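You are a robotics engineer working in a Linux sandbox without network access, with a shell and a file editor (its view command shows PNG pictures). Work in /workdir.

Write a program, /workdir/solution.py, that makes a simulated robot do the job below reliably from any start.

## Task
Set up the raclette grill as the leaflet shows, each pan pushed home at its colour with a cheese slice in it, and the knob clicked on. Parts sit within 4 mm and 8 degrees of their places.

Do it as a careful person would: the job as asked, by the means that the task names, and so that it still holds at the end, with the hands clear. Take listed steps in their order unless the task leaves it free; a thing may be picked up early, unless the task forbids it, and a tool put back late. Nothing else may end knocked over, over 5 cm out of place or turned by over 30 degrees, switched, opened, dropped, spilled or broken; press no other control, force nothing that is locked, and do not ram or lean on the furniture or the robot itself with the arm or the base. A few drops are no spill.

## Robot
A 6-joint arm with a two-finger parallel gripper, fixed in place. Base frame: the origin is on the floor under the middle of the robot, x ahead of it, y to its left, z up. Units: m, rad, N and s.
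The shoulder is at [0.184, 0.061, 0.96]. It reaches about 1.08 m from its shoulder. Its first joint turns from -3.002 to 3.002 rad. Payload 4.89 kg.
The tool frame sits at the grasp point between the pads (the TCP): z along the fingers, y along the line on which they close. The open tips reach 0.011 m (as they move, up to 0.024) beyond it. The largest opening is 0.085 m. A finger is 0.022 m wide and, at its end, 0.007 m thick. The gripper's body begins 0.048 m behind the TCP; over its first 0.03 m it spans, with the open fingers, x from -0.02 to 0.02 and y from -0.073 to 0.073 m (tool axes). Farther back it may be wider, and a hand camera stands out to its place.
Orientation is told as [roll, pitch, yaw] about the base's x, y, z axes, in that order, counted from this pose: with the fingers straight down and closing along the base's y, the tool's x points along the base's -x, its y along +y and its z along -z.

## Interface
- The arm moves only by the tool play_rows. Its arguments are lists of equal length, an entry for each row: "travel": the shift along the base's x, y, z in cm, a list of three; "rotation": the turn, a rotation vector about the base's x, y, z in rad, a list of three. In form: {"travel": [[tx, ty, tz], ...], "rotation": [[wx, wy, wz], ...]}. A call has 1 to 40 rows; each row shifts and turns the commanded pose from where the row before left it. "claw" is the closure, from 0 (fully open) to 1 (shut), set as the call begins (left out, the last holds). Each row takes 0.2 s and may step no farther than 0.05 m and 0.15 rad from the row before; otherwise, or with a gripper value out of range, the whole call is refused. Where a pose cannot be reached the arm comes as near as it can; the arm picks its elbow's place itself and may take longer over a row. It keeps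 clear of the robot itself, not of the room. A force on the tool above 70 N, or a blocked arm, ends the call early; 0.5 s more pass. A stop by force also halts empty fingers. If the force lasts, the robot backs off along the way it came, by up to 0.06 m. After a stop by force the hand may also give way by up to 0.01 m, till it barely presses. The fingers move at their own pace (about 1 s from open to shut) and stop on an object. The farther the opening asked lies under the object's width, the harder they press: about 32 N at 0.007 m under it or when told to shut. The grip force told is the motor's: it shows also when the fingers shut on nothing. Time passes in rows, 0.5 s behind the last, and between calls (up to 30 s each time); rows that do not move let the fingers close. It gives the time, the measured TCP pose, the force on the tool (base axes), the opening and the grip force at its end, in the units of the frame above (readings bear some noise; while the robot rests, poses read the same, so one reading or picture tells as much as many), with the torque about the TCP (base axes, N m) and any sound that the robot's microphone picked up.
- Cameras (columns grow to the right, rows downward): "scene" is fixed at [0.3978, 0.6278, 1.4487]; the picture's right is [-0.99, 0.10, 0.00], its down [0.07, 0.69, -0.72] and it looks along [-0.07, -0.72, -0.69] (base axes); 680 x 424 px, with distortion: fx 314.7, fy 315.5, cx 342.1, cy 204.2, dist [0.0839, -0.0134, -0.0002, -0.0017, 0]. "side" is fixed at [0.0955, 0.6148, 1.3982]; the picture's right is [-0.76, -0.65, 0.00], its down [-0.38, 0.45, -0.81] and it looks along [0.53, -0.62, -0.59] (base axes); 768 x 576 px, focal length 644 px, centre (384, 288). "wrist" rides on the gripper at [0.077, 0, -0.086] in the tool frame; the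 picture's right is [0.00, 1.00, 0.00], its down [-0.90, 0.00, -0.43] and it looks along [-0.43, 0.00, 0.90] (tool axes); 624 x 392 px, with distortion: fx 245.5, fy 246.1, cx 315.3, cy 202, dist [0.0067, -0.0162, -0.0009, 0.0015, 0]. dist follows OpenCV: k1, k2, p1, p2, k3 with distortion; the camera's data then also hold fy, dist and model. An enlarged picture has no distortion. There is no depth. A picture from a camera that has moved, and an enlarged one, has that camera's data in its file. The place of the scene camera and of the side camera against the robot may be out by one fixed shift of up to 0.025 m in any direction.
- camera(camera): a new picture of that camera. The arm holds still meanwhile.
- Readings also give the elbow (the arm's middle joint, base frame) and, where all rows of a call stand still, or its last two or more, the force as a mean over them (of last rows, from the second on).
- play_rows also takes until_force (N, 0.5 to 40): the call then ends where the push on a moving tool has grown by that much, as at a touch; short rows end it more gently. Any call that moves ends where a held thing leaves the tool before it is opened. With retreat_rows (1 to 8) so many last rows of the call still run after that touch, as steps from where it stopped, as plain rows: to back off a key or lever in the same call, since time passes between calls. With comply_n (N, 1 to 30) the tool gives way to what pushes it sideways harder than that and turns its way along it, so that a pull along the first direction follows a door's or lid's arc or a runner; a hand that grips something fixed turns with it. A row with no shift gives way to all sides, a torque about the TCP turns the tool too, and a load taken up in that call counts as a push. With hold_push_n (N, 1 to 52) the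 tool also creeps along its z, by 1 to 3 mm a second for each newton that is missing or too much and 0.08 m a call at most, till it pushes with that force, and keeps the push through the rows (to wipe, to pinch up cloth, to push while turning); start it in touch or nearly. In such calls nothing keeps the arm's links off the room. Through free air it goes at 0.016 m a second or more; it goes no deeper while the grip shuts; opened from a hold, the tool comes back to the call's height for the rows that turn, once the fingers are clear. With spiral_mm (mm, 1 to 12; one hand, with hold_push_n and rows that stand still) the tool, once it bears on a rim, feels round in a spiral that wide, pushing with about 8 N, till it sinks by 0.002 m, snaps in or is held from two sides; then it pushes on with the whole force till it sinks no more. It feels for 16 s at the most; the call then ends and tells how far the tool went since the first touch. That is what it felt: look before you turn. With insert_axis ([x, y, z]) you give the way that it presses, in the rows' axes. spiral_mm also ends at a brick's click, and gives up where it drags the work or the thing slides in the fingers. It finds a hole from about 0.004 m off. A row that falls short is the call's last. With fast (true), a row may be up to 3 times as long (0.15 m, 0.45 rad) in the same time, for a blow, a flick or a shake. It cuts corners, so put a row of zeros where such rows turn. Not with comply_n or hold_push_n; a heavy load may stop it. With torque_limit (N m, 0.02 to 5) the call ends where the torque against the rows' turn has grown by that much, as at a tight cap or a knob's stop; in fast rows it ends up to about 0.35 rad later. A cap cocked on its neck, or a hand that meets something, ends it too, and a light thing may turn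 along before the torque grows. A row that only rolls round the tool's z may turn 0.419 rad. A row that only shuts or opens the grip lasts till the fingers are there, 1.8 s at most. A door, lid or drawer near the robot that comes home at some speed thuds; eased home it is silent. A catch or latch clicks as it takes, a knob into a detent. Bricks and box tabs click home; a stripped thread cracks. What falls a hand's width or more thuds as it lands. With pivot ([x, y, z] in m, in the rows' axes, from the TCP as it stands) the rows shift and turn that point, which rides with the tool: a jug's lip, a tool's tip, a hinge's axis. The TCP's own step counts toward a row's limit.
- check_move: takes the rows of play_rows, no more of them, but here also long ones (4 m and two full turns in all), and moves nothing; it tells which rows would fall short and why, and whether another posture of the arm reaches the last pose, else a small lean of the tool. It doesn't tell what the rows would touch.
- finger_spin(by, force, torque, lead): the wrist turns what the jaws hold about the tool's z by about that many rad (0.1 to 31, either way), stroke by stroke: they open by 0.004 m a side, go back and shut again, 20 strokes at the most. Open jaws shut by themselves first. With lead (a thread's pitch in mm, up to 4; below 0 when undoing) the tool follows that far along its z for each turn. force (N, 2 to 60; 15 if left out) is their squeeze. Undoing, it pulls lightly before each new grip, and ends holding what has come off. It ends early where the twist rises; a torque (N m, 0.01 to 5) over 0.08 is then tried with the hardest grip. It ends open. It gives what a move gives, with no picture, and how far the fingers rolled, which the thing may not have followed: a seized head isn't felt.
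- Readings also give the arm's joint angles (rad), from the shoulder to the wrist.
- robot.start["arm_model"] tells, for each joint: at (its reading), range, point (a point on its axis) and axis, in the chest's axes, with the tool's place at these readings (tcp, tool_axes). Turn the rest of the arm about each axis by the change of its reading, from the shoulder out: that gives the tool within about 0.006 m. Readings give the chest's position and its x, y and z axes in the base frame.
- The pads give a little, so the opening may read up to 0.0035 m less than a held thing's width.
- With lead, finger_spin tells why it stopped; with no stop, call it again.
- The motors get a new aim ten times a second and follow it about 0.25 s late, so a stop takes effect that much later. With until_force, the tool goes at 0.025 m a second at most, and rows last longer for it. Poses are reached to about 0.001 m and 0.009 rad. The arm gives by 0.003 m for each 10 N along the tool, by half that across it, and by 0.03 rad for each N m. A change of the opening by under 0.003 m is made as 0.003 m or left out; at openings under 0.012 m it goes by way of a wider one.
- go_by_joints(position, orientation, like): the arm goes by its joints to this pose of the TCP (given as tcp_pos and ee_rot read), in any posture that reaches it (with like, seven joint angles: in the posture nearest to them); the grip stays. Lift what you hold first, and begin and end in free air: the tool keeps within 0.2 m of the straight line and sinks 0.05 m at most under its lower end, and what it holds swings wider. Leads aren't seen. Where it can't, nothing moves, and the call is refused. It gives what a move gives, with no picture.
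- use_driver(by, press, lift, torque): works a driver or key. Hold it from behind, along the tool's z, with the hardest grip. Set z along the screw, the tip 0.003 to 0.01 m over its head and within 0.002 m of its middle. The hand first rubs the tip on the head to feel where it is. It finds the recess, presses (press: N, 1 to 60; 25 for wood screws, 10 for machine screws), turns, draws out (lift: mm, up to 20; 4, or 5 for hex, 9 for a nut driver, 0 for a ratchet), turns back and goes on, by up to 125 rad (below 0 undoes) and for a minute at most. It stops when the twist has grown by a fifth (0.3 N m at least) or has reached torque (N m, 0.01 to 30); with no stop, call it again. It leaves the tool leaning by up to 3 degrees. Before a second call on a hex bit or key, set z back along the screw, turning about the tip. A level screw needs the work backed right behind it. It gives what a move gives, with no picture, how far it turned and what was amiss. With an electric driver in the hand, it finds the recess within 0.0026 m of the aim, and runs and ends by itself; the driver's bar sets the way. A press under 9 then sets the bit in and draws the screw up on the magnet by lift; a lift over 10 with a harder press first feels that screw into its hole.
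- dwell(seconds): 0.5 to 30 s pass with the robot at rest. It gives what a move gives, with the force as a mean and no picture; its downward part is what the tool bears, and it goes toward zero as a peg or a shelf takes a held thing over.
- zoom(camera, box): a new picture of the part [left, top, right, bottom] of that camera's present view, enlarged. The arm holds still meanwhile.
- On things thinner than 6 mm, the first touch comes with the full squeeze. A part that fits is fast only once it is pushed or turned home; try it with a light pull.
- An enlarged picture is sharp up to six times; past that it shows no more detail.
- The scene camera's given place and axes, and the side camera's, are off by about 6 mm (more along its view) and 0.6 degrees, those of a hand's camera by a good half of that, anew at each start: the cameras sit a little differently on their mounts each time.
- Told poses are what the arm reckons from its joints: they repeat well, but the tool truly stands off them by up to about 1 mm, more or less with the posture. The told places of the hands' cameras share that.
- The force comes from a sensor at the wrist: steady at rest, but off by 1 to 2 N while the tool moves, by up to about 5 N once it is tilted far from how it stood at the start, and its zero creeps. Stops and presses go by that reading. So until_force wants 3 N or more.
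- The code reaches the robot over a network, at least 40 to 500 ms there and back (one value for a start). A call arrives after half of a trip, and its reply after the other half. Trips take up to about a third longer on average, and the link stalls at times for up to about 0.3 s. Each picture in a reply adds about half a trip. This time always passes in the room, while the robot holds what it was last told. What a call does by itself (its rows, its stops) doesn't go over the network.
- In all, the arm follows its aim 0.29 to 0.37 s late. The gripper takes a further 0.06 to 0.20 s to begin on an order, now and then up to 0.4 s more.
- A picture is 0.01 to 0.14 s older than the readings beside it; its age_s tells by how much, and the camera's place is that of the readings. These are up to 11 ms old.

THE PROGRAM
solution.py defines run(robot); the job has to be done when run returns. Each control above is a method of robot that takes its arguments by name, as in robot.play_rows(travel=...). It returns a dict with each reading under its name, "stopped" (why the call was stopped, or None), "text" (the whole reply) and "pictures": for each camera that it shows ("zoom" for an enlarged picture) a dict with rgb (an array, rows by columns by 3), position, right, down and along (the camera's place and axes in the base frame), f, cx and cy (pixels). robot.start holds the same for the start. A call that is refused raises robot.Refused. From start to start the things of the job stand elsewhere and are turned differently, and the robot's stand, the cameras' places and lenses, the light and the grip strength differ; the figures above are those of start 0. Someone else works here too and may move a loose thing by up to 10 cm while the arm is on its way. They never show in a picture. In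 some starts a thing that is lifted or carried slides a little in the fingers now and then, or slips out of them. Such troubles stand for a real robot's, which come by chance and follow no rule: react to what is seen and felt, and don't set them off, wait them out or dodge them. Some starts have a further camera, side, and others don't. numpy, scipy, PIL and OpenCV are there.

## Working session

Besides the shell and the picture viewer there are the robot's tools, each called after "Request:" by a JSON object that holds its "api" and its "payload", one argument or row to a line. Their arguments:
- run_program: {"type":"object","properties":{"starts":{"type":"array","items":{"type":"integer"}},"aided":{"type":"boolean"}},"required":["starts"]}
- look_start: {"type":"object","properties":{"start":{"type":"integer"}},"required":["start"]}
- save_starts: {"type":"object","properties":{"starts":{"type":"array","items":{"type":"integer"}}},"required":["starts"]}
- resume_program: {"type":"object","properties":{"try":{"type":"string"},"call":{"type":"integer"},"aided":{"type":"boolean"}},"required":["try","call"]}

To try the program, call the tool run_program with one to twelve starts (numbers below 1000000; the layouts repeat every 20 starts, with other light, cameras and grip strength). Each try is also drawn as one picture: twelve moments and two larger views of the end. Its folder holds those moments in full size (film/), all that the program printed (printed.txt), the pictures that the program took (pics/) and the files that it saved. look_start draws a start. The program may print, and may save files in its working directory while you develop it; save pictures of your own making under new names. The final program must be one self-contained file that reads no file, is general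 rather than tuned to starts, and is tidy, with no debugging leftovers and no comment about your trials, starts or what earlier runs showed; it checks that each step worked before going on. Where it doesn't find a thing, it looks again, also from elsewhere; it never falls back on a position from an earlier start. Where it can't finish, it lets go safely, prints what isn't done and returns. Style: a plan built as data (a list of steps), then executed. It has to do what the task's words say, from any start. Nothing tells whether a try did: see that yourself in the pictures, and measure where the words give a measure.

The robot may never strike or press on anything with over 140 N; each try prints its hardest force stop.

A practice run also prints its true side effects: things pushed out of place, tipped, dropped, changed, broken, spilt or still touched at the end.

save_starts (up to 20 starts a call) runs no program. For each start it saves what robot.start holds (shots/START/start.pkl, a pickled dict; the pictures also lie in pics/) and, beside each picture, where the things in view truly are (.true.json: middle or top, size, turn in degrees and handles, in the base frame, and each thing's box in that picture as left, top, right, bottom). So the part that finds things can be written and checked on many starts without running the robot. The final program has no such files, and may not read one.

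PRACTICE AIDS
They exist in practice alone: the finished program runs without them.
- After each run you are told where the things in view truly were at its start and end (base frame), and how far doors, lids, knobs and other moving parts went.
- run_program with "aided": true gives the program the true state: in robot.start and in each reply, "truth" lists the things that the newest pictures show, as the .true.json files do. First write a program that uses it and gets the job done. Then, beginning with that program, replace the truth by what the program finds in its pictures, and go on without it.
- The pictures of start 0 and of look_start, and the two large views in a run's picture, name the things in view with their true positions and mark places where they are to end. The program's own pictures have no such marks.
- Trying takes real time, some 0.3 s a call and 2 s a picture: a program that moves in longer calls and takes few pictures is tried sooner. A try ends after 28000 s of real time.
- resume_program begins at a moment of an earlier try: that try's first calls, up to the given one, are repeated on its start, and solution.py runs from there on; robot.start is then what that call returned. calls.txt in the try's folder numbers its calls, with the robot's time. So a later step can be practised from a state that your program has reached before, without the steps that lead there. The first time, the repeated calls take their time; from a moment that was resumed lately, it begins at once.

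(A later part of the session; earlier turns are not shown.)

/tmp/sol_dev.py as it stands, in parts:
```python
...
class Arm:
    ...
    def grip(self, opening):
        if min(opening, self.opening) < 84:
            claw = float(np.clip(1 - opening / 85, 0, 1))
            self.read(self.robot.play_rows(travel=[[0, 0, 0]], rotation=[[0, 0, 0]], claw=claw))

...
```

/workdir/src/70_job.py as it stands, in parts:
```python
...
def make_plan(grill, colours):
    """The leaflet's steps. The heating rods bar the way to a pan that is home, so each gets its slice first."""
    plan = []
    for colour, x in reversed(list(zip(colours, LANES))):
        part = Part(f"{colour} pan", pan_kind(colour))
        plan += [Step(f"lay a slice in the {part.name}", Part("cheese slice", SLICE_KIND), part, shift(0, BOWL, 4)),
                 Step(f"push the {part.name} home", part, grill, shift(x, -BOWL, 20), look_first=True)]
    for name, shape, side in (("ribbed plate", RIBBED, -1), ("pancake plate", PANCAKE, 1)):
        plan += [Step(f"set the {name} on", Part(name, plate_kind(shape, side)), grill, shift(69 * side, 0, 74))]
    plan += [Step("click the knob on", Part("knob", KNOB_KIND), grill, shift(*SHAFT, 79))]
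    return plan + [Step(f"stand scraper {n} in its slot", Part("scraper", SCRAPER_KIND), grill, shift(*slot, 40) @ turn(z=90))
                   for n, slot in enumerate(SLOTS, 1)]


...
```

```bash
cd /workdir; for n in 82 84 85; do echo == $n; grep -v '^$' runs/026_start$n/printed.txt | sed -n '/scraper 1 in its slot try 1/,$p' | grep -E "DROP|^To |^Not|Error|no way|ASIDE|DONE|^\[|left the" | sed 's/stand scraper //; s/ in its slot//; s/^ *//' | grep -v "it slipped" | cut -c1-120 | awk '/^\[/ {printf "\n%s ", $0; next} /UNDONE/ {next} {printf "| %s ", $0}' | cut -c1-330 | head -24; done
```

```text
== 82

[377s] 1 try 1 | DROP scraper 25 / 30 [503. 230. 936.] 
[418s] 1 try 2 | no way {('pick', False): 96} [634. 283. 743.] [ 0. -0.  1.] [-0.6  0.8  0. ] | detour no way False {('pick', False): 96} | choose ASIDE 0 pick [626. 294. 765. -55.   0.   0.] put [ 513. -181.  771. -180.   -0.   -0.] 16 | ! 518s stopped stopped in row 6: the held thing left the tool; the commanded pose is now th
[524s] 1 try 3 | DONE [-1.   0.5 -0.3] [1.5 0.  0.5] 
[613s] 2 try 1 | DROP scraper 25 / 34 [483. 182. 985.] 
[653s] 2 try 2 | DONE [ 0.8  0.7 -0.4] [-1.5  0.1  6.7] 
[924s] 3 try 1 | To 3: the scraper is not where it was. 
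[937s] 3 try 2 
[1009s] mount [ 1.7  2.5 -1.4] [-0.1  0.1 -0. ] grill [481.3 146.5 738.9] -88.8 trays [(array([498., 460., 739.]), np.fl | DROP scraper 17 / 32 [513.  12. 955.] 
[1055s] 3 try 3 | no way {('pick', False): 96} [432. -83. 754.] [-0.  -0.1  1. ] [0.2 1.  0.1] | detour no way False {('pick', False): 96} | choose ASIDE 0 pick [ 435.  -73.  779. -102.   -1.    8.] put [ 513. -181.  771. -180.    0.   -0.] 16 | ! 1197s stopped stopped in row 6: the held thing left the tool; the commanded pose i
[1203s] 3 try 4 | To 3: the scraper is not where it was. 
[1244s] 3 try 5 
[1372s] 3 try 6 | no way {('pick', False): 56} [398. 323. 742.] [0. 0. 1.] [-1.  -0.2  0. ] | detour no way True {('pick', False): 18} | detour no way True {('pick', False): 12} | To 3: there is no way to grip the scraper. 
[1374s] 3 try 7 | no way {('pick', False): 56} [398. 323. 742.] [0. 0. 1.] [-1.  -0.2  0. ] | detour no way True {('pick', False): 18} | detour no way True {('pick', False): 12} | To 3: there is no way to grip the scraper. 
[1389s] 4 try 1 
[1430s] mount [ 1.7  2.5 -1.4] [-0.1  0.1 -0. ] grill [481.2 146.6 738.9] -88.7 trays [(array([499., 461., 739.]), np.fl | no way {('pick', False): 48} [488.  19. 810.] [-0.  0.  1.] [ 1.  -0.1  0. ] | detour no way True {('pick', False): 18} | detour no way True {('pick', False): 18} | To 4: there is no way to grip the scraper.
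[1574s] 4 try 2 | no way {('pick', False): 48} [488.  19. 810.] [-0.  0.  1.] [ 1.  -0.1  0. ] | detour no way True {('pick', False): 18} | detour no way True {('pick', False): 18} | To 4: there is no way to grip the scraper. 
[1588s] 4 try 3 | no way {('pick', False): 48} [488.  19. 810.] [-0.  0.  1.] [ 1.  -0.1  0. ] | detour no way True {('pick', False): 18} | detour no way True {('pick', False): 18} | To 4: there is no way to grip the scraper. 
[1602s] 4 try 4 | no way {('pick', False): 48} [488.  19. 810.] [-0.  0.  1.] [ 1.  -0.1  0. ] | detour no way True {('pick', False): 18} | detour no way True {('pick', False): 18} | To 4: there is no way to grip the scraper. 
[1617s] 4 try 5 | no way {('pick', False): 48} [488.  19. 810.] [-0.  0.  1.] [ 1.  -0.1  0. ] | detour no way True {('pick', False): 18} | detour no way True {('pick', False): 18} | To 4: there is no way to grip the scraper. 
[1631s] 4 try 6 | no way {('pick', False): 48} [488.  19. 810.] [-0.  0.  1.] [ 1.  -0.1  0. ] | detour no way True {('pick', False): 18} | detour no way True {('pick', False): 18} | To 4: there is no way to grip the scraper. 
[1645s] 4 try 7 | no way {('pick', False): 48} [488.  19. 810.] [-0.  0.  1.] [ 1.  -0.1  0. ] | detour no way True {('pick', False): 18} | detour no way True {('pick', False): 18} | To 4: there is no way to grip the scraper. | Not done: lay a slice in the blue pan. | Not done: push the blue pan home. | Not done: lay a slice in 
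== 84

[269s] 1 try 1 | ! 297s stopped stopped in row 14: the held thing left the tool; the commanded pose is now the measured one [ 584.8 -141. | DROP scraper 14 / 30 [ 584. -141.  937.] 
[305s] 1 try 2 | no way {('pick', False): 72} [ 618. -129.  744.] [-0.  0.  1.] [ 1.  -0.1  0. ] | detour no way True {('pick', False): 32} | detour no way True {('pick', False): 26} | To 1: there is no way to grip the scraper. 
[423s] 1 try 3 | no way {('pick', False): 72} [ 618. -129.  744.] [-0.  0.  1.] [ 1.  -0.1  0. ] | detour no way True {('pick', False): 32} | detour no way True {('pick', False): 26} | To 1: there is no way to grip the scraper. 
[438s] 1 try 4 | no way {('pick', False): 72} [ 618. -129.  744.] [-0.  0.  1.] [ 1.  -0.1  0. ] | detour no way True {('pick', False): 32} | detour no way True {('pick', False): 26} | To 1: there is no way to grip the scraper. 
[452s] 1 try 5 | no way {('pick', False): 72} [ 618. -129.  744.] [-0.  0.  1.] [ 1.  -0.1  0. ] | detour no way True {('pick', False): 32} | detour no way True {('pick', False): 26} | To 1: there is no way to grip the scraper. 
[466s] 1 try 6 | no way {('pick', False): 72} [ 618. -129.  744.] [-0.  0.  1.] [ 1.  -0.1  0. ] | detour no way True {('pick', False): 32} | detour no way True {('pick', False): 26} | To 1: there is no way to grip the scraper. 
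[480s] 1 try 7 | no way {('pick', False): 72} [ 618. -129.  744.] [-0.  0.  1.] [ 1.  -0.1  0. ] | detour no way True {('pick', False): 32} | detour no way True {('pick', False): 26} | To 1: there is no way to grip the scraper. 
[495s] 2 try 1 | DROP scraper 17 / 29 [609. -42. 917.] 
[541s] 2 try 2 | DONE [-0.8  0.7  0. ] [ 0.  0. -0.] 
[782s] 3 try 1 | To 3: the scraper is not where it was. 
[792s] 3 try 2 
[859s] mount [-0.5 -2.7 -2. ] [-0.2 -0.  -0.2] grill [616.1  47.2 739.7] -84.8 trays [(array([648., 361., 740.]), np.flo | DROP scraper 17 / 34 [ 655. -114.  986.] 
[898s] 3 try 3 | DONE [ 0.1 -1.4  0. ] [ 0.  -0.  -0.1] 
[1016s] 4 try 1 
[1046s] mount [-0.5 -2.7 -2. ] [-0.2 -0.  -0.2] grill [616.   47.1 739.7] -84.9 trays [(array([648., 360., 740.]), np.fl | To 4: the scraper is not to be seen. 
[1212s] 4 try 2 | To 4: the scraper is not to be seen. 
[1383s] 4 try 3 | To 4: the scraper is not to be seen. 
[1397s] 4 try 4 | To 4: the scraper is not to be seen. 
[1410s] 4 try 5 | To 4: the scraper is not to be seen. 
[1423s] 4 try 6 | To 4: the scraper is not to be seen. 
[1437s] 4 try 7 | To 4: the scraper is not to be seen. | Not done: lay a slice in the blue pan. | Not done: push the blue pan home. | Not done: lay a slice in the green pan. | Not done: push the green pan home. | Not done: lay a slice in the yellow pan. | Not done: push the yellow pan home. | Not done: lay a slice in the red pan
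== 85

[216s] 1 try 1 | DROP scraper 28 / 30 [688. 253. 936.] 
[256s] 1 try 2 | To 1: the scraper is not to be seen. 
[482s] 1 try 3 | no way {('pick', False): 48} [650. -30. 810.] [0. 0. 1.] [ 1. -0. -0.] | detour no way True {('pick', False): 18} | detour no way True {('pick', False): 18} | To 1: there is no way to grip the scraper. 
[657s] 1 try 4 | no way {('pick', False): 48} [650. -30. 810.] [0. 0. 1.] [ 1. -0. -0.] | detour no way True {('pick', False): 18} | detour no way True {('pick', False): 18} | To 1: there is no way to grip the scraper. 
[671s] 1 try 5 | no way {('pick', False): 48} [650. -30. 810.] [0. 0. 1.] [ 1. -0. -0.] | detour no way True {('pick', False): 18} | detour no way True {('pick', False): 18} | To 1: there is no way to grip the scraper. 
[687s] 1 try 6 | no way {('pick', False): 48} [650. -30. 810.] [0. 0. 1.] [ 1. -0. -0.] | detour no way True {('pick', False): 18} | detour no way True {('pick', False): 18} | To 1: there is no way to grip the scraper. 
[701s] 1 try 7 | no way {('pick', False): 48} [650. -30. 810.] [0. 0. 1.] [ 1. -0. -0.] | detour no way True {('pick', False): 18} | detour no way True {('pick', False): 18} | To 1: there is no way to grip the scraper. 
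[715s] 2 try 1 | DROP scraper 25 / 29 [656. 205. 917.] 
[762s] 2 try 2 | no way {('pick', False): 48} [768. 223. 744.] [0. 0. 1.] [-1. -0.  0.] | detour no way False {('pick', False): 96} | choose ASIDE 0 pick [754. 223. 767.   2.   0.   0.] put [ 661. -236.  772. -180.   -0.   -0.] 16 | ! 862s stopped stopped in row 22: the held thing left the tool; the commanded pose is now the mea
[868s] 2 try 3 | no way {('pick', False): 96} [745. -21. 743.] [-0. -0.  1.] [0.2 1.  0. ] | detour no way True {('pick', False): 36} | detour no way True {('pick', False): 36} | To 2: there is no way to grip the scraper. 
[934s] 2 try 4 | no way {('pick', False): 96} [745. -21. 743.] [-0. -0.  1.] [0.2 1.  0. ] | detour no way True {('pick', False): 36} | detour no way True {('pick', False): 36} | To 2: there is no way to grip the scraper. 
[953s] 2 try 5 | no way {('pick', False): 96} [745. -21. 743.] [-0. -0.  1.] [0.2 1.  0. ] | detour no way True {('pick', False): 36} | detour no way True {('pick', False): 36} | To 2: there is no way to grip the scraper. 
[968s] 2 try 6 | no way {('pick', False): 96} [745. -21. 743.] [-0. -0.  1.] [0.2 1.  0. ] | detour no way True {('pick', False): 36} | detour no way True {('pick', False): 36} | To 2: there is no way to grip the scraper. 
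[984s] 2 try 7 | no way {('pick', False): 96} [745. -21. 743.] [-0. -0.  1.] [0.2 1.  0. ] | detour no way True {('pick', False): 36} | detour no way True {('pick', False): 36} | To 2: there is no way to grip the scraper. 
[1004s] 3 try 1 | DROP scraper 27 / 29 [634. 253. 916.] 
[1053s] 3 try 2 | To 3: the scraper is not to be seen. 
[1336s] 3 try 3 | To 3: the scraper is not to be seen. 
[1632s] 3 try 4 | To 3: the scraper is not to be seen. 
[1648s] 3 try 5 | To 3: the scraper is not to be seen. 
[1664s] 3 try 6 | To 3: the scraper is not to be seen. 
[1679s] 3 try 7 | To 3: the scraper is not to be seen. 
[1695s] 4 try 1 | DROP scraper 29 / 41 [ 625.  157. 1066.] 
[1747s] 4 try 2 | no way {('pick', False): 96} [655. 202. 825.] [0. 0. 1.] [ 0.2  1.  -0. ] | detour no way False {('pick', False): 48, ('pick', True): 24, ('put', False): 24} | To 4: there is no way to grip the scraper. 
```

```bash
cd /workdir; cat > dev/s.sh <<'EOF'
#!/bin/bash
# one line per attempt from the first scraper on; repeated lines are left out
for d in "$@"; do echo; echo -n "== $d"; grep -v '^$' /workdir/runs/$d/printed.txt | sed -n '/scraper 1 in its slot try 1/,$p' | grep -E "DROP|^To |Error|  no way|ASIDE|  DONE|^\[.*try|left the" | sed -E 's/stand scraper //; s/ in its slot//; s/^ *//; s/stopped stopped in row ([0-9]+).*measured one/LEFT r\1/; s/ put .*//; s/\[[ 0.-]* 1\. *\]//; s/DONE.*/DONE/; s/there is no way to grip.*/NOWAY/; s/the scraper is //; s/ +/ /g' | grep -v "it slipped" | cut -c1-110 | awk '/^\[.*try/ {printf "\n%s.%s ", $2, $4; next} {printf "| %s ", $0}' | awk '{k=substr($0,5,30); gsub(/[0-9.]/,"",k)} k!=p {print} {p=k}' | cut -c1-260; done
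EOF
chmod +x dev/s.sh; dev/s.sh 026_start86 026_start87 026_start88 026_start80 026_start81; grep -v '^$' runs/026_start82/printed.txt | grep -A7 ASIDE | cut -c1-200; grep -v '^$' runs/026_start85/printed.txt | grep -A5 ASIDE | cut -c1-200;  sed -n 60,122p src/10_geometry.py
```

```text
== 026_start861.1 | DROP scraper 9 / 32 [ 613. -278. 947.] 
1.2 | DONE 
2.1 | DROP scraper 12 / 33 [ 660. -224. 987.] 
2.2 | no way {('put', False): 24, ('pick', False): 48, ('pick', True): 24} [ 608. -247. 750.] [-0.9 -0.4 0. ] | choose ASIDE 0 pick [ 595. -253. 773. 24. -0. 0.] | To 2: there is no clear way. 
2.3 | To 2: there is no clear way. 
3.1 | DROP scraper 15 / 28 [682. -75. 917.] 
3.2 | DONE 
4.1 | DROP scraper 32 / 34 [633. 198. 938.] 
4.2 | To 4: there is no clear way. 

== 026_start871.1 | DROP scraper 6 / 31 [ 456. -194. 936.] 
1.2 | no way {} [ 414. -216. 751.] [ 0.6 -0.6 0.5] [-0.8 -0.6 0.2] | To 1: NOWAY 
2.1 | DROP scraper 10 / 29 [518. -69. 916.] 
2.2 | DONE 
3.1 | DROP scraper 10 / 34 [ 553. -140. 986.] 
3.2 | To 3: the fingers missed the scraper. 
3.3 | no way {('put', False): 24, ('pick', False): 48, ('pick', True): 24} [ 496. -157. 749.] [-1. -0.2 0. ] | choose ASIDE 0 pick [ 482. -160. 773. 14. -1. 1.] | DONE 
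4.1 | DROP scraper 27 / 34 [525. 273. 986.] 
4.2 | DONE 

== 026_start881.1 | DROP scraper 4 / 30 [ 494. -223. 937.] 
1.2 | no way {('pick', False): 64} [ 457. -125. 752.] [ 0.4 -0.1 0.9] [ 0.2 1. -0. ] | To 1: NOWAY 
2.1 | DROP scraper 24 / 28 [548. 303. 917.] 
2.2 | To 2: the fingers missed the scraper. 
2.3 | DONE 
3.1 | DROP scraper 17 / 34 [567. 38. 986.] 
3.2 | DONE 
4.1 | DROP scraper 7 / 30 [ 639. -153. 927.] 
4.2 | DONE 

== 026_start801.1 | DROP scraper 14 / 30 [ 551. -186. 936.] 
1.2 | DONE 
2.1 | DROP scraper 5 / 33 [ 550. -422. 963.] 
2.2 | To 2: stuck. 
2.3 | DONE 
3.1 | To 3: not where it was. 
3.2 | DROP scraper 10 / 29 [ 602. -266. 927.] 
3.3 | DONE 
4.1 | To 4: not where it was. 
4.2 | DROP scraper 3 / 32 [ 663. -396. 916.] 
4.3 | DONE 
set.ribbed | DONE 

== 026_start811.1 | DROP scraper 20 / 30 [466. 10. 937.] 
1.2 | DONE 
2.1 | DROP scraper 29 / 33 [474. 200. 986.] 
2.2 | no way {('pick', False): 32} [ 692. -113. 742.] [ 0.5 -0. 0.8] [-0. 1. 0.] | To 2: NOWAY 
3.1 | DROP scraper 9 / 28 [ 491. -223. 916.] 
3.2 | DONE 
4.1 | DROP scraper 2 / 34 [ 565. -372. 893.] 
4.2 | DONE 
    choose ASIDE 0 pick [626. 294. 765. -55.   0.   0.] put [ 513. -181.  771. -180.   -0.   -0.] 16
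    fit take scraper v[46] sup 0.63 d [0.4 0.  0. ] [0.  0.  0.5] 
    weight 0.5 op 12.2 g 34.4
    fit carry tray v[47] sup 0.58->0.79#6 d [ 1.9 -6.6 -0. ] [-0. -0.  0.] 
      ! 518s stopped stopped in row 6: the held thing left the tool; the commanded pose is now the measured one [ 515.2 -187.1  787.4]
To stand scraper 1 in its slot: it slipped out of the fingers.
    UNDONE [ -83.7 -487.9  -14.5] [69.9 68.3 68.3]
[524s] stand scraper 1 in its slot try 3
--
    choose ASIDE 0 pick [ 435.  -73.  779. -102.   -1.    8.] put [ 513. -181.  771. -180.    0.   -0.] 16
    fit take scraper v[116] sup 0.79 d [ 0.2 -0.1  0. ] [-0.   0.  -0.1] 
    weight 0.1 op 12.2 g 34.8
    fit carry tray v[117] sup 0.57->0.80#6 d [ 0.3 -6.2 -0. ] [-0. -0.  0.] 
    fit study tray v[118, 119] sup 0.85 d [-0.   0.2  0. ] [ 0.  0. -0.] 
    fit study scraper v[118, 119] sup 0.80 d [ 0.5 -0.1  0. ] [-0.  -0.  -0.3] 
    choose 1 pick [ 559. -188.  770. -180.   -0.  -45.] put [465. 280. 894. -89.   0.  45.] 16
    fit take scraper v[120] sup 0.74 d [-1.  -0.3  0. ] [ 0.  -0.   0.3] 
    choose ASIDE 0 pick [754. 223. 767.   2.   0.   0.] put [ 661. -236.  772. -180.   -0.   -0.] 16
    fit take scraper v[108] sup 0.82 d [ 0.3  0.  -0. ] [-0.   0.   0.6] 
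    weight 0.7 op 12.0 g 29.7
      ! 862s heard: thud
      ! 862s stopped stopped in row 22: the held thing left the tool; the commanded pose is now the measured one [705.4 -17.5 911.7]
To stand scraper 2 in its slot: it slipped out of the fingers.

    def __init__(self, colour, points):
        hull = ConvexHull(points)
        self.colour = colour
        self.points = hull.points[hull.vertices]
        self.planes = np.unique(hull.equations.round(5), axis=0)
        self.middle = (self.points.min(0) + self.points.max(0)) / 2
        self.radius = norm(self.points - self.middle, axis=1).max()

    def at(self, pose):
        solid = copy.copy(self)
        solid.points, solid.middle = moved(pose, self.points), moved(pose, self.middle)
        solid.planes = self.planes @ inv(pose)
        return solid

    def distance(self, points):
        """A lower bound of each point's distance, negative inside."""
        return (points @ self.planes[:, :3].T + self.planes[:, 3]).max(axis=1)

    def gap(self, other):
        """A lower bound of the gap to another solid, negative where they overlap."""
        return max((b.points @ a.planes[:, :3].T + a.planes[:, 3]).min(axis=0).max()
                   for a, b in ((self, other), (other, self)))

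    def hides(self, eye, points, margin, beyond=1.0):
        """Whether the sight lines from eye to points pass through the solid grown by margin."""
        start = self.planes[:, :3] @ eye + self.planes[:, 3] - margin
        rate = (points - eye) @ self.planes[:, :3].T
        crossing = -start / np.where(rate == 0, 1e-9, rate)
        enter = np.where(rate < 0, crossing, 0).max(axis=1)
        leave = np.where(rate >= 0, crossing, beyond).min(axis=1)
        return enter < leave


class Hollow(Solid):
    """The outside of a vessel: it has an outline, but hides nothing by itself."""

    def hides(self, eye, points, margin, beyond=1.0):
        return np.zeros(len(points), bool)


def block(colour, xs, ys, zs, corner=0.0, edge=0.0):
    """A box whose upright corners and whose level edges are rounded by these radii."""
    corner = max(corner, edge)
    arc = np.radians(np.linspace(0, 90, 7 if corner > 8 else 3))
    points = []
    for lean in np.radians([0, 45, 90] if edge else [0]):
        reach, rise = corner - edge * (1 - np.cos(lean)), edge * (1 - np.sin(lean))
        for i, j, z in itertools.product((0, 1), (0, 1), (zs[0] + rise, zs[1] - rise)):
            points += [(xs[i] + (2 * i - 1) * (reach * np.cos(a) - corner),
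                        ys[j] + (2 * j - 1) * (reach * np.sin(a) - corner), z) for a in arc]
    return Solid(colour, np.array(points))


def lathed(*profile):
    """Points on circles about the z axis, one for each (radius, z)."""
    return np.array([(radius * np.cos(a), radius * np.sin(a), z)
                     for a in np.radians(range(0, 360, 12)) for radius, z in profile])


def about(middle, size):
    return middle - size / 2, middle + size / 2
```

```bash
cd /workdir; grep -v '^$' runs/026_start86/printed.txt | grep -A16 ASIDE | cut -c1-200 | head -24;  grep -v '^$' runs/026_start86/printed.txt | grep -A8 "DROP scraper 32" | cut -c1-200; grep -v '^$' runs/026_start82/printed.txt | sed -n '/scraper 2 in its slot try 2/,/scraper 3 in its slot try 2/p' | cut -c1-200
```

```text
    choose ASIDE 0 pick [ 595. -253.  773.   24.   -0.    0.] put [ 712. -282.  773. -180.   -0.   -0.] 16
    fit take scraper v[50] sup 0.80 d [-0.1  0.  -0. ] [-0.  0. -0.] 
    weight 0.0 op 12.8 g 25.5
    fit carry tray v[51] sup 0.60->0.62#1 d [ 0.1 -0.6  0. ] [-0.   0.   0.1] 
    fit study tray v[52, 53] sup 0.56 d [ 0. -0. -0.] [-0.  0. -0.] 
    fit study scraper v[52, 53] sup 0.74 d [ 0.7 -0.1  0. ] [ 0.  -0.  -0.5] 
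    choose 5 pick [ 757. -283.  772. -180.    0.  -40.] put [687. 176. 915. -89.  -0.  50.] 16
    fit take scraper v[54] sup 0.72 d [ 0.3 -0.3 -0. ] [-0.  -0.   0.1] 
    weight 0.2 op 12.1 g 25.6
To stand scraper 2 in its slot: there is no clear way.
    move 2/3N TOUCH short [ 0.1 -0.  -0.2] F [-0.3, -1.3, 1.6] op 12.1 g 25.1
    UNDONE [ -50.9 -480.4  -29.8] [69.9 68.4 68.3]
[594s] stand scraper 2 in its slot try 3
    fit study grill v[55, 56] sup 0.74 d [-0.  -0.1 -0. ] [0. 0. 0.] 
    fit study scraper v[57, 58] sup 0.74 d [-0.2  0.2  0. ] [-0.  -0.  -0.4] 
    choose 5 pick [ 757. -283.  773. -181.    0.  -40.] put [687. 176. 915. -89.  -0.  50.] 16
    fit take scraper v[59] sup 0.71->0.75#4 d [-1.9 -0.5  0. ] [ 0.  -0.   0.1] 
    DROP scraper 32 / 34 [633. 198. 938.]
To stand scraper 4 in its slot: it slipped out of the fingers.
    UNDONE [  0.8   0.7 102.5] [-0.  -0.2  0.2]
[1152s] stand scraper 4 in its slot try 2
    fit study grill v[98, 99] sup 0.73 d [-0.2  0.4 -0. ] [ 0.  0. -0.] 
    FAIL study scraper v[100, 101] sup 0.08(max 0.15) d [0. 0. 0.] [-0. -0.  0.] 
    FAIL study scraper v[102, 103] sup 0.09(max 0.23) d [0. 0. 0.] [-0. -0.  0.] 
    candidates scraper v[104, 105] [(0.25, [622.0, 183.0, 819.0], 0), (0.22, [678.0, 258.0, 823.0], 90), (0.2, [664.0, 233.0, 740.0], 0)] truth []
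    candidates scraper v[106, 107] [(0.24, [649.0, 257.0, 750.0], 90), (0.18, [549.0, 233.0, 750.0], 90), (0.16, [607.0, 167.0, 823.0], 90)] truth []
[653s] stand scraper 2 in its slot try 2
    fit study grill v[57, 58] sup 0.74 d [-0.1  0.3 -0. ] [ 0. -0.  0.] 
    FAIL study scraper v[59, 60] sup 0.03(max 0.11) d [0. 0. 0.] [ 0.  0. -0.] 
    FAIL study scraper v[61, 62] sup 0.03(max 0.07) d [0. 0. 0.] [ 0.  0. -0.] 
    candidates scraper v[63, 64] [(0.21, [441.0, 144.0, 822.0], 90), (0.2, [445.0, 18.0, 822.0], 90), (0.11, [424.0, 159.0, 739.0], 0)] truth []
    candidates scraper v[65, 66] [(0.1, [465.0, 366.0, 749.0], 90), (0.09, [485.0, 434.0, 749.0], 90)] truth []
    candidates scraper v[67, 68] [(0.35, [425.0, 136.0, 821.0], 90), (0.35, [430.0, 136.0, 821.0], 90), (0.34, [430.0, 136.0, 821.0], 90)] truth []
    FAIL study scraper v[69, 70] sup 0.02(max 0.08) d [0. 0. 0.] [-0.  0. -0.] 
    FAIL study scraper v[71, 72] sup 0.04(max 0.08) d [0. 0. 0.] [-0.  0.  0.] 
    candidates scraper v[73, 74] [(0.23, [387.0, -113.0, 749.0], 90), (0.18, [351.0, -76.0, 749.0], 90), (0.15, [480.0, -78.0, 749.0], 90)] truth []
    candidates scraper v[75, 76] [(0.32, [444.0, 11.0, 822.0], 90), (0.32, [444.0, 11.0, 822.0], 90), (0.32, [444.0, 11.0, 822.0], 90)] truth []
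    FAIL study scraper v[77, 78] sup 0.04(max 0.06) d [0. 0. 0.] [-0.  0.  0.] 
    FAIL study scraper v[79, 80] sup 0.03(max 0.04) d [0. 0. 0.] [-0.  0.  0.] 
    candidates scraper v[81, 82] [(0.17, [656.0, 592.0, 743.0], 90), (0.14, [506.0, 510.0, 749.0], 90), (0.14, [527.0, 528.0, 745.0], 0)] truth []
    candidates scraper v[83, 84] [(0.14, [386.0, 516.0, 745.0], 0)] truth []
    candidates scraper v[85, 86] [(0.48, [507.0, -273.0, 745.0], 0), (0.47, [507.0, -273.0, 745.0], 0), (0.47, [507.0, -273.0, 745.0], 0)] truth []
    fit study scraper v[87, 88] sup 0.68->0.68#1 d [-0.1 -0.8 -0.1] [ 0.  -0.  -1.8] 
    choose 0 pick [ 507. -274.  861.  -91.    0.    0.] put [491. 302. 895.   1.   0.  -0.] 16
    fit take scraper v[89] sup 0.67->0.67#1 d [-0.  -0.1  0. ] [ 0. -0. -0.] 
    weight 0.7 op 7.1 g 34.8
    fit carry grill v[90] sup 0.86 d [ 0.2 -0.1  0. ] [ 0.  0. -0.] 
    move 1.5/3N TOUCH short [ 0.2 -0.3  5.1] F [1.4, 0.2, -0.4] op 6.8 g 34.8
    fit study grill v[91, 92] sup 0.74 d [ 0.  -0.1  0. ] [0. 0. 0.] 
    fit study scraper v[91, 92] sup 0.43->0.65#22 d [ 0.7  2.2 -0.4] [-1.5  0.   6.7] 
    DONE [ 0.8  0.7 -0.4] [-1.5  0.1  6.7]
[924s] stand scraper 3 in its slot try 1
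    choose 0 pick [ 505. -273.  861.  -90.    0.    0.] put [464. 301. 895.   1.   0.  -0.] 16
    FAIL take scraper v[93] sup 0.10(max 0.13) d [0. 0. 0.] [-0.  0.  0.] 
To stand scraper 3 in its slot: the scraper is not where it was.
    UNDONE [  28.7 -575.4  -33.9] [-0.   0.  88.7]
[937s] stand scraper 3 in its slot try 2
```

```bash
cd /workdir; grep -v '^$' runs/026_start82/printed.txt | sed -n '/choose 1 pick \[ 559/,/scraper 3 in its slot try 6/p' | grep -v candidates | cut -c1-170 | head -30; grep -n -B3 -A2 "51[5-8]\.[0-9] s" runs/026_start82/calls.txt | cut -c1-160 | head; head -3 runs/026_start82/calls.txt | cut -c1-200; cat dev/v.py | head -20
```

```text
    choose 1 pick [ 559. -188.  770. -180.   -0.  -45.] put [465. 280. 894. -89.   0.  45.] 16
    fit take scraper v[120] sup 0.74 d [-1.  -0.3  0. ] [ 0.  -0.   0.3] 
    weight 0.2 op 11.9 g 34.5
      ! 1197s stopped stopped in row 6: the held thing left the tool; the commanded pose is now the measured one [ 557.9 -187.3  802.6]
    weight -0.6 op 0.0 g 25.1
To stand scraper 3 in its slot: it slipped out of the fingers.
    UNDONE [ -31.8 -488.4    2.4] [69.7 68.5 68.4]
[1203s] stand scraper 3 in its slot try 4
    fit study grill v[121, 122] sup 0.78 d [-0.3 -0.3 -0. ] [ 0. -0. -0.] 
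    fit study scraper v[123, 124] sup 0.10->0.44#16 d [  3.4  10.8 -12.4] [16.8  4.8 -2.8] 
    choose 5 pick [ 562. -185.  785. -177.  -18.  -44.] put [465. 278. 893. -89.   0.  50.] 16
    FAIL take scraper v[125] sup 0.16(max 0.29) d [0. 0. 0.] [-0. -0. -0.] 
To stand scraper 3 in its slot: the scraper is not where it was.
    UNDONE [ -27.5 -475.4   -5. ] [-58.1  82.6 -57.2]
[1244s] stand scraper 3 in its slot try 5
    fit study grill v[126, 127] sup 0.75 d [ 0.2  0.  -0. ] [ 0. -0. -0.] 
    fit study scraper v[128, 129] sup 0.31->0.58#19 d [ -0.4  -7.4 -16.1] [-11.7  -0.7   1. ] 
    choose 1 pick [ 563. -188.  770. -180.   -6.  -49.] put [465. 280. 894. -89.   0.  45.] 16
    fit take scraper v[130] sup 0.38->0.57#5 d [-0.9 -2.7  0. ] [ 0.  -0.   2.4] 
    choose 1 pick [ 562. -188.  770. -178.   -6.  -49.] put [465. 280. 894. -89.   0.  45.] 16
    fit take scraper v[131] sup 0.60->0.60#1 d [-0.1  0.1 -0. ] [-0.  -0.   0.2] 
    weight 0.4 op 11.9 g 34.4
    fit carry grill v[132] sup 0.82 d [0.1 0.6 0. ] [ 0. -0.  0.] 
    fit study grill v[133, 134] sup 0.79 d [-0.  -0.5  0. ] [ 0. -0.  0.] 
    FAIL study scraper v[133, 134] sup 0.09(max 0.22) d [0. 0. 0.] [ 0. -0. -0.] 
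    fit study grill v[135, 136] sup 0.86 d [0.1 0.2 0. ] [ 0. -0. -0.] 
    FAIL study scraper v[135, 136] sup 0.11(max 0.15) d [0. 0. 0.] [-0.  0. -0.] 
    fit study scraper v[139, 140] sup 0.73 d [-0.6 -0.4 -0.2] [-0.  0. -0.] 
    UNDONE [-10.3  31.6 -36.5] [ 73.1 -63.  -63. ]
[1372s] stand scraper 3 in its slot try 6
313-313 513.3 s dwell
314-314 514.7 s dwell
315-315 514.8 s zoom
316:316 516.3 s play_rows
317:317 518.0 s play_rows
318-318 519.5 s dwell
319-319 520.9 s dwell
--
916-916 1510.1 s zoom
917-917 1510.3 s check_move
1 2.5 s play_rows
2 3.9 s dwell
3 4.0 s zoom
from t import *
@lru_cache
def gains_of(d): return white_balance(cv2.imdecode(pickle.load(open(f'{d}/v001.pk','rb'))['rgb'],1))
def loadpk(d,n):
    o=pickle.load(open(f'{d}/v{n:03d}.pk','rb')); rgb=cv2.imdecode(o['rgb'],1); T=o['told']
    pic=dict(rgb=rgb,position=spot(T)/1000,right=T[:3,0],down=T[:3,1],along=T[:3,2],f=o['f'],cx=o['c'][0],cy=o['c'][1])
    v=View(pic,o['tool'],o['opening'],o['mount'],gains_of(d)); v.raw=rgb; v.truth=o['truth']; v.n=n; return v
SH=dict(grill=GRILL,ribbed=RIBBED,pancake=PANCAKE,slice=SLICE,knob=KNOB,scraper=SCRAPER,tray=TRAY,**{c:pan(c) for c in PAN_COLOURS})
def fits(d): return pickle.load(open(d+'/fits.pk','rb'))
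def scr(f): return [([(Hollow if h and h[0] else Solid)(c,p) for c,p,*h in sh],P) for sh,P in f['screens']]
def rundir(a): return f'/workdir/runs/{a}'
if __name__=='__main__':
    d=rundir(sys.argv[1]); F=fits(d); ims=[]
    for a in sys.argv[2:]:
        n=int(a); v=loadpk(d,n); im=draw(v,[],1); txt=a
        for f in F:
            if n in f['v']:
                e=find_edges(v,SH[f['name']],f['pose'],1,[v.hand,*scr(f)]); txt+=f" {f['name']} {f['sup']:.2f}"
                for p,s in zip(v.project(e.points),e.support()): cv2.circle(im,tuple(np.int32(p*16)),24,(0,int(255*s),int(255*(1-s))),-1,cv2.LINE_AA,4)
        cv2.putText(im,txt,(4,16),0,0.55,(255,0,255),2); ims.append(im)
```

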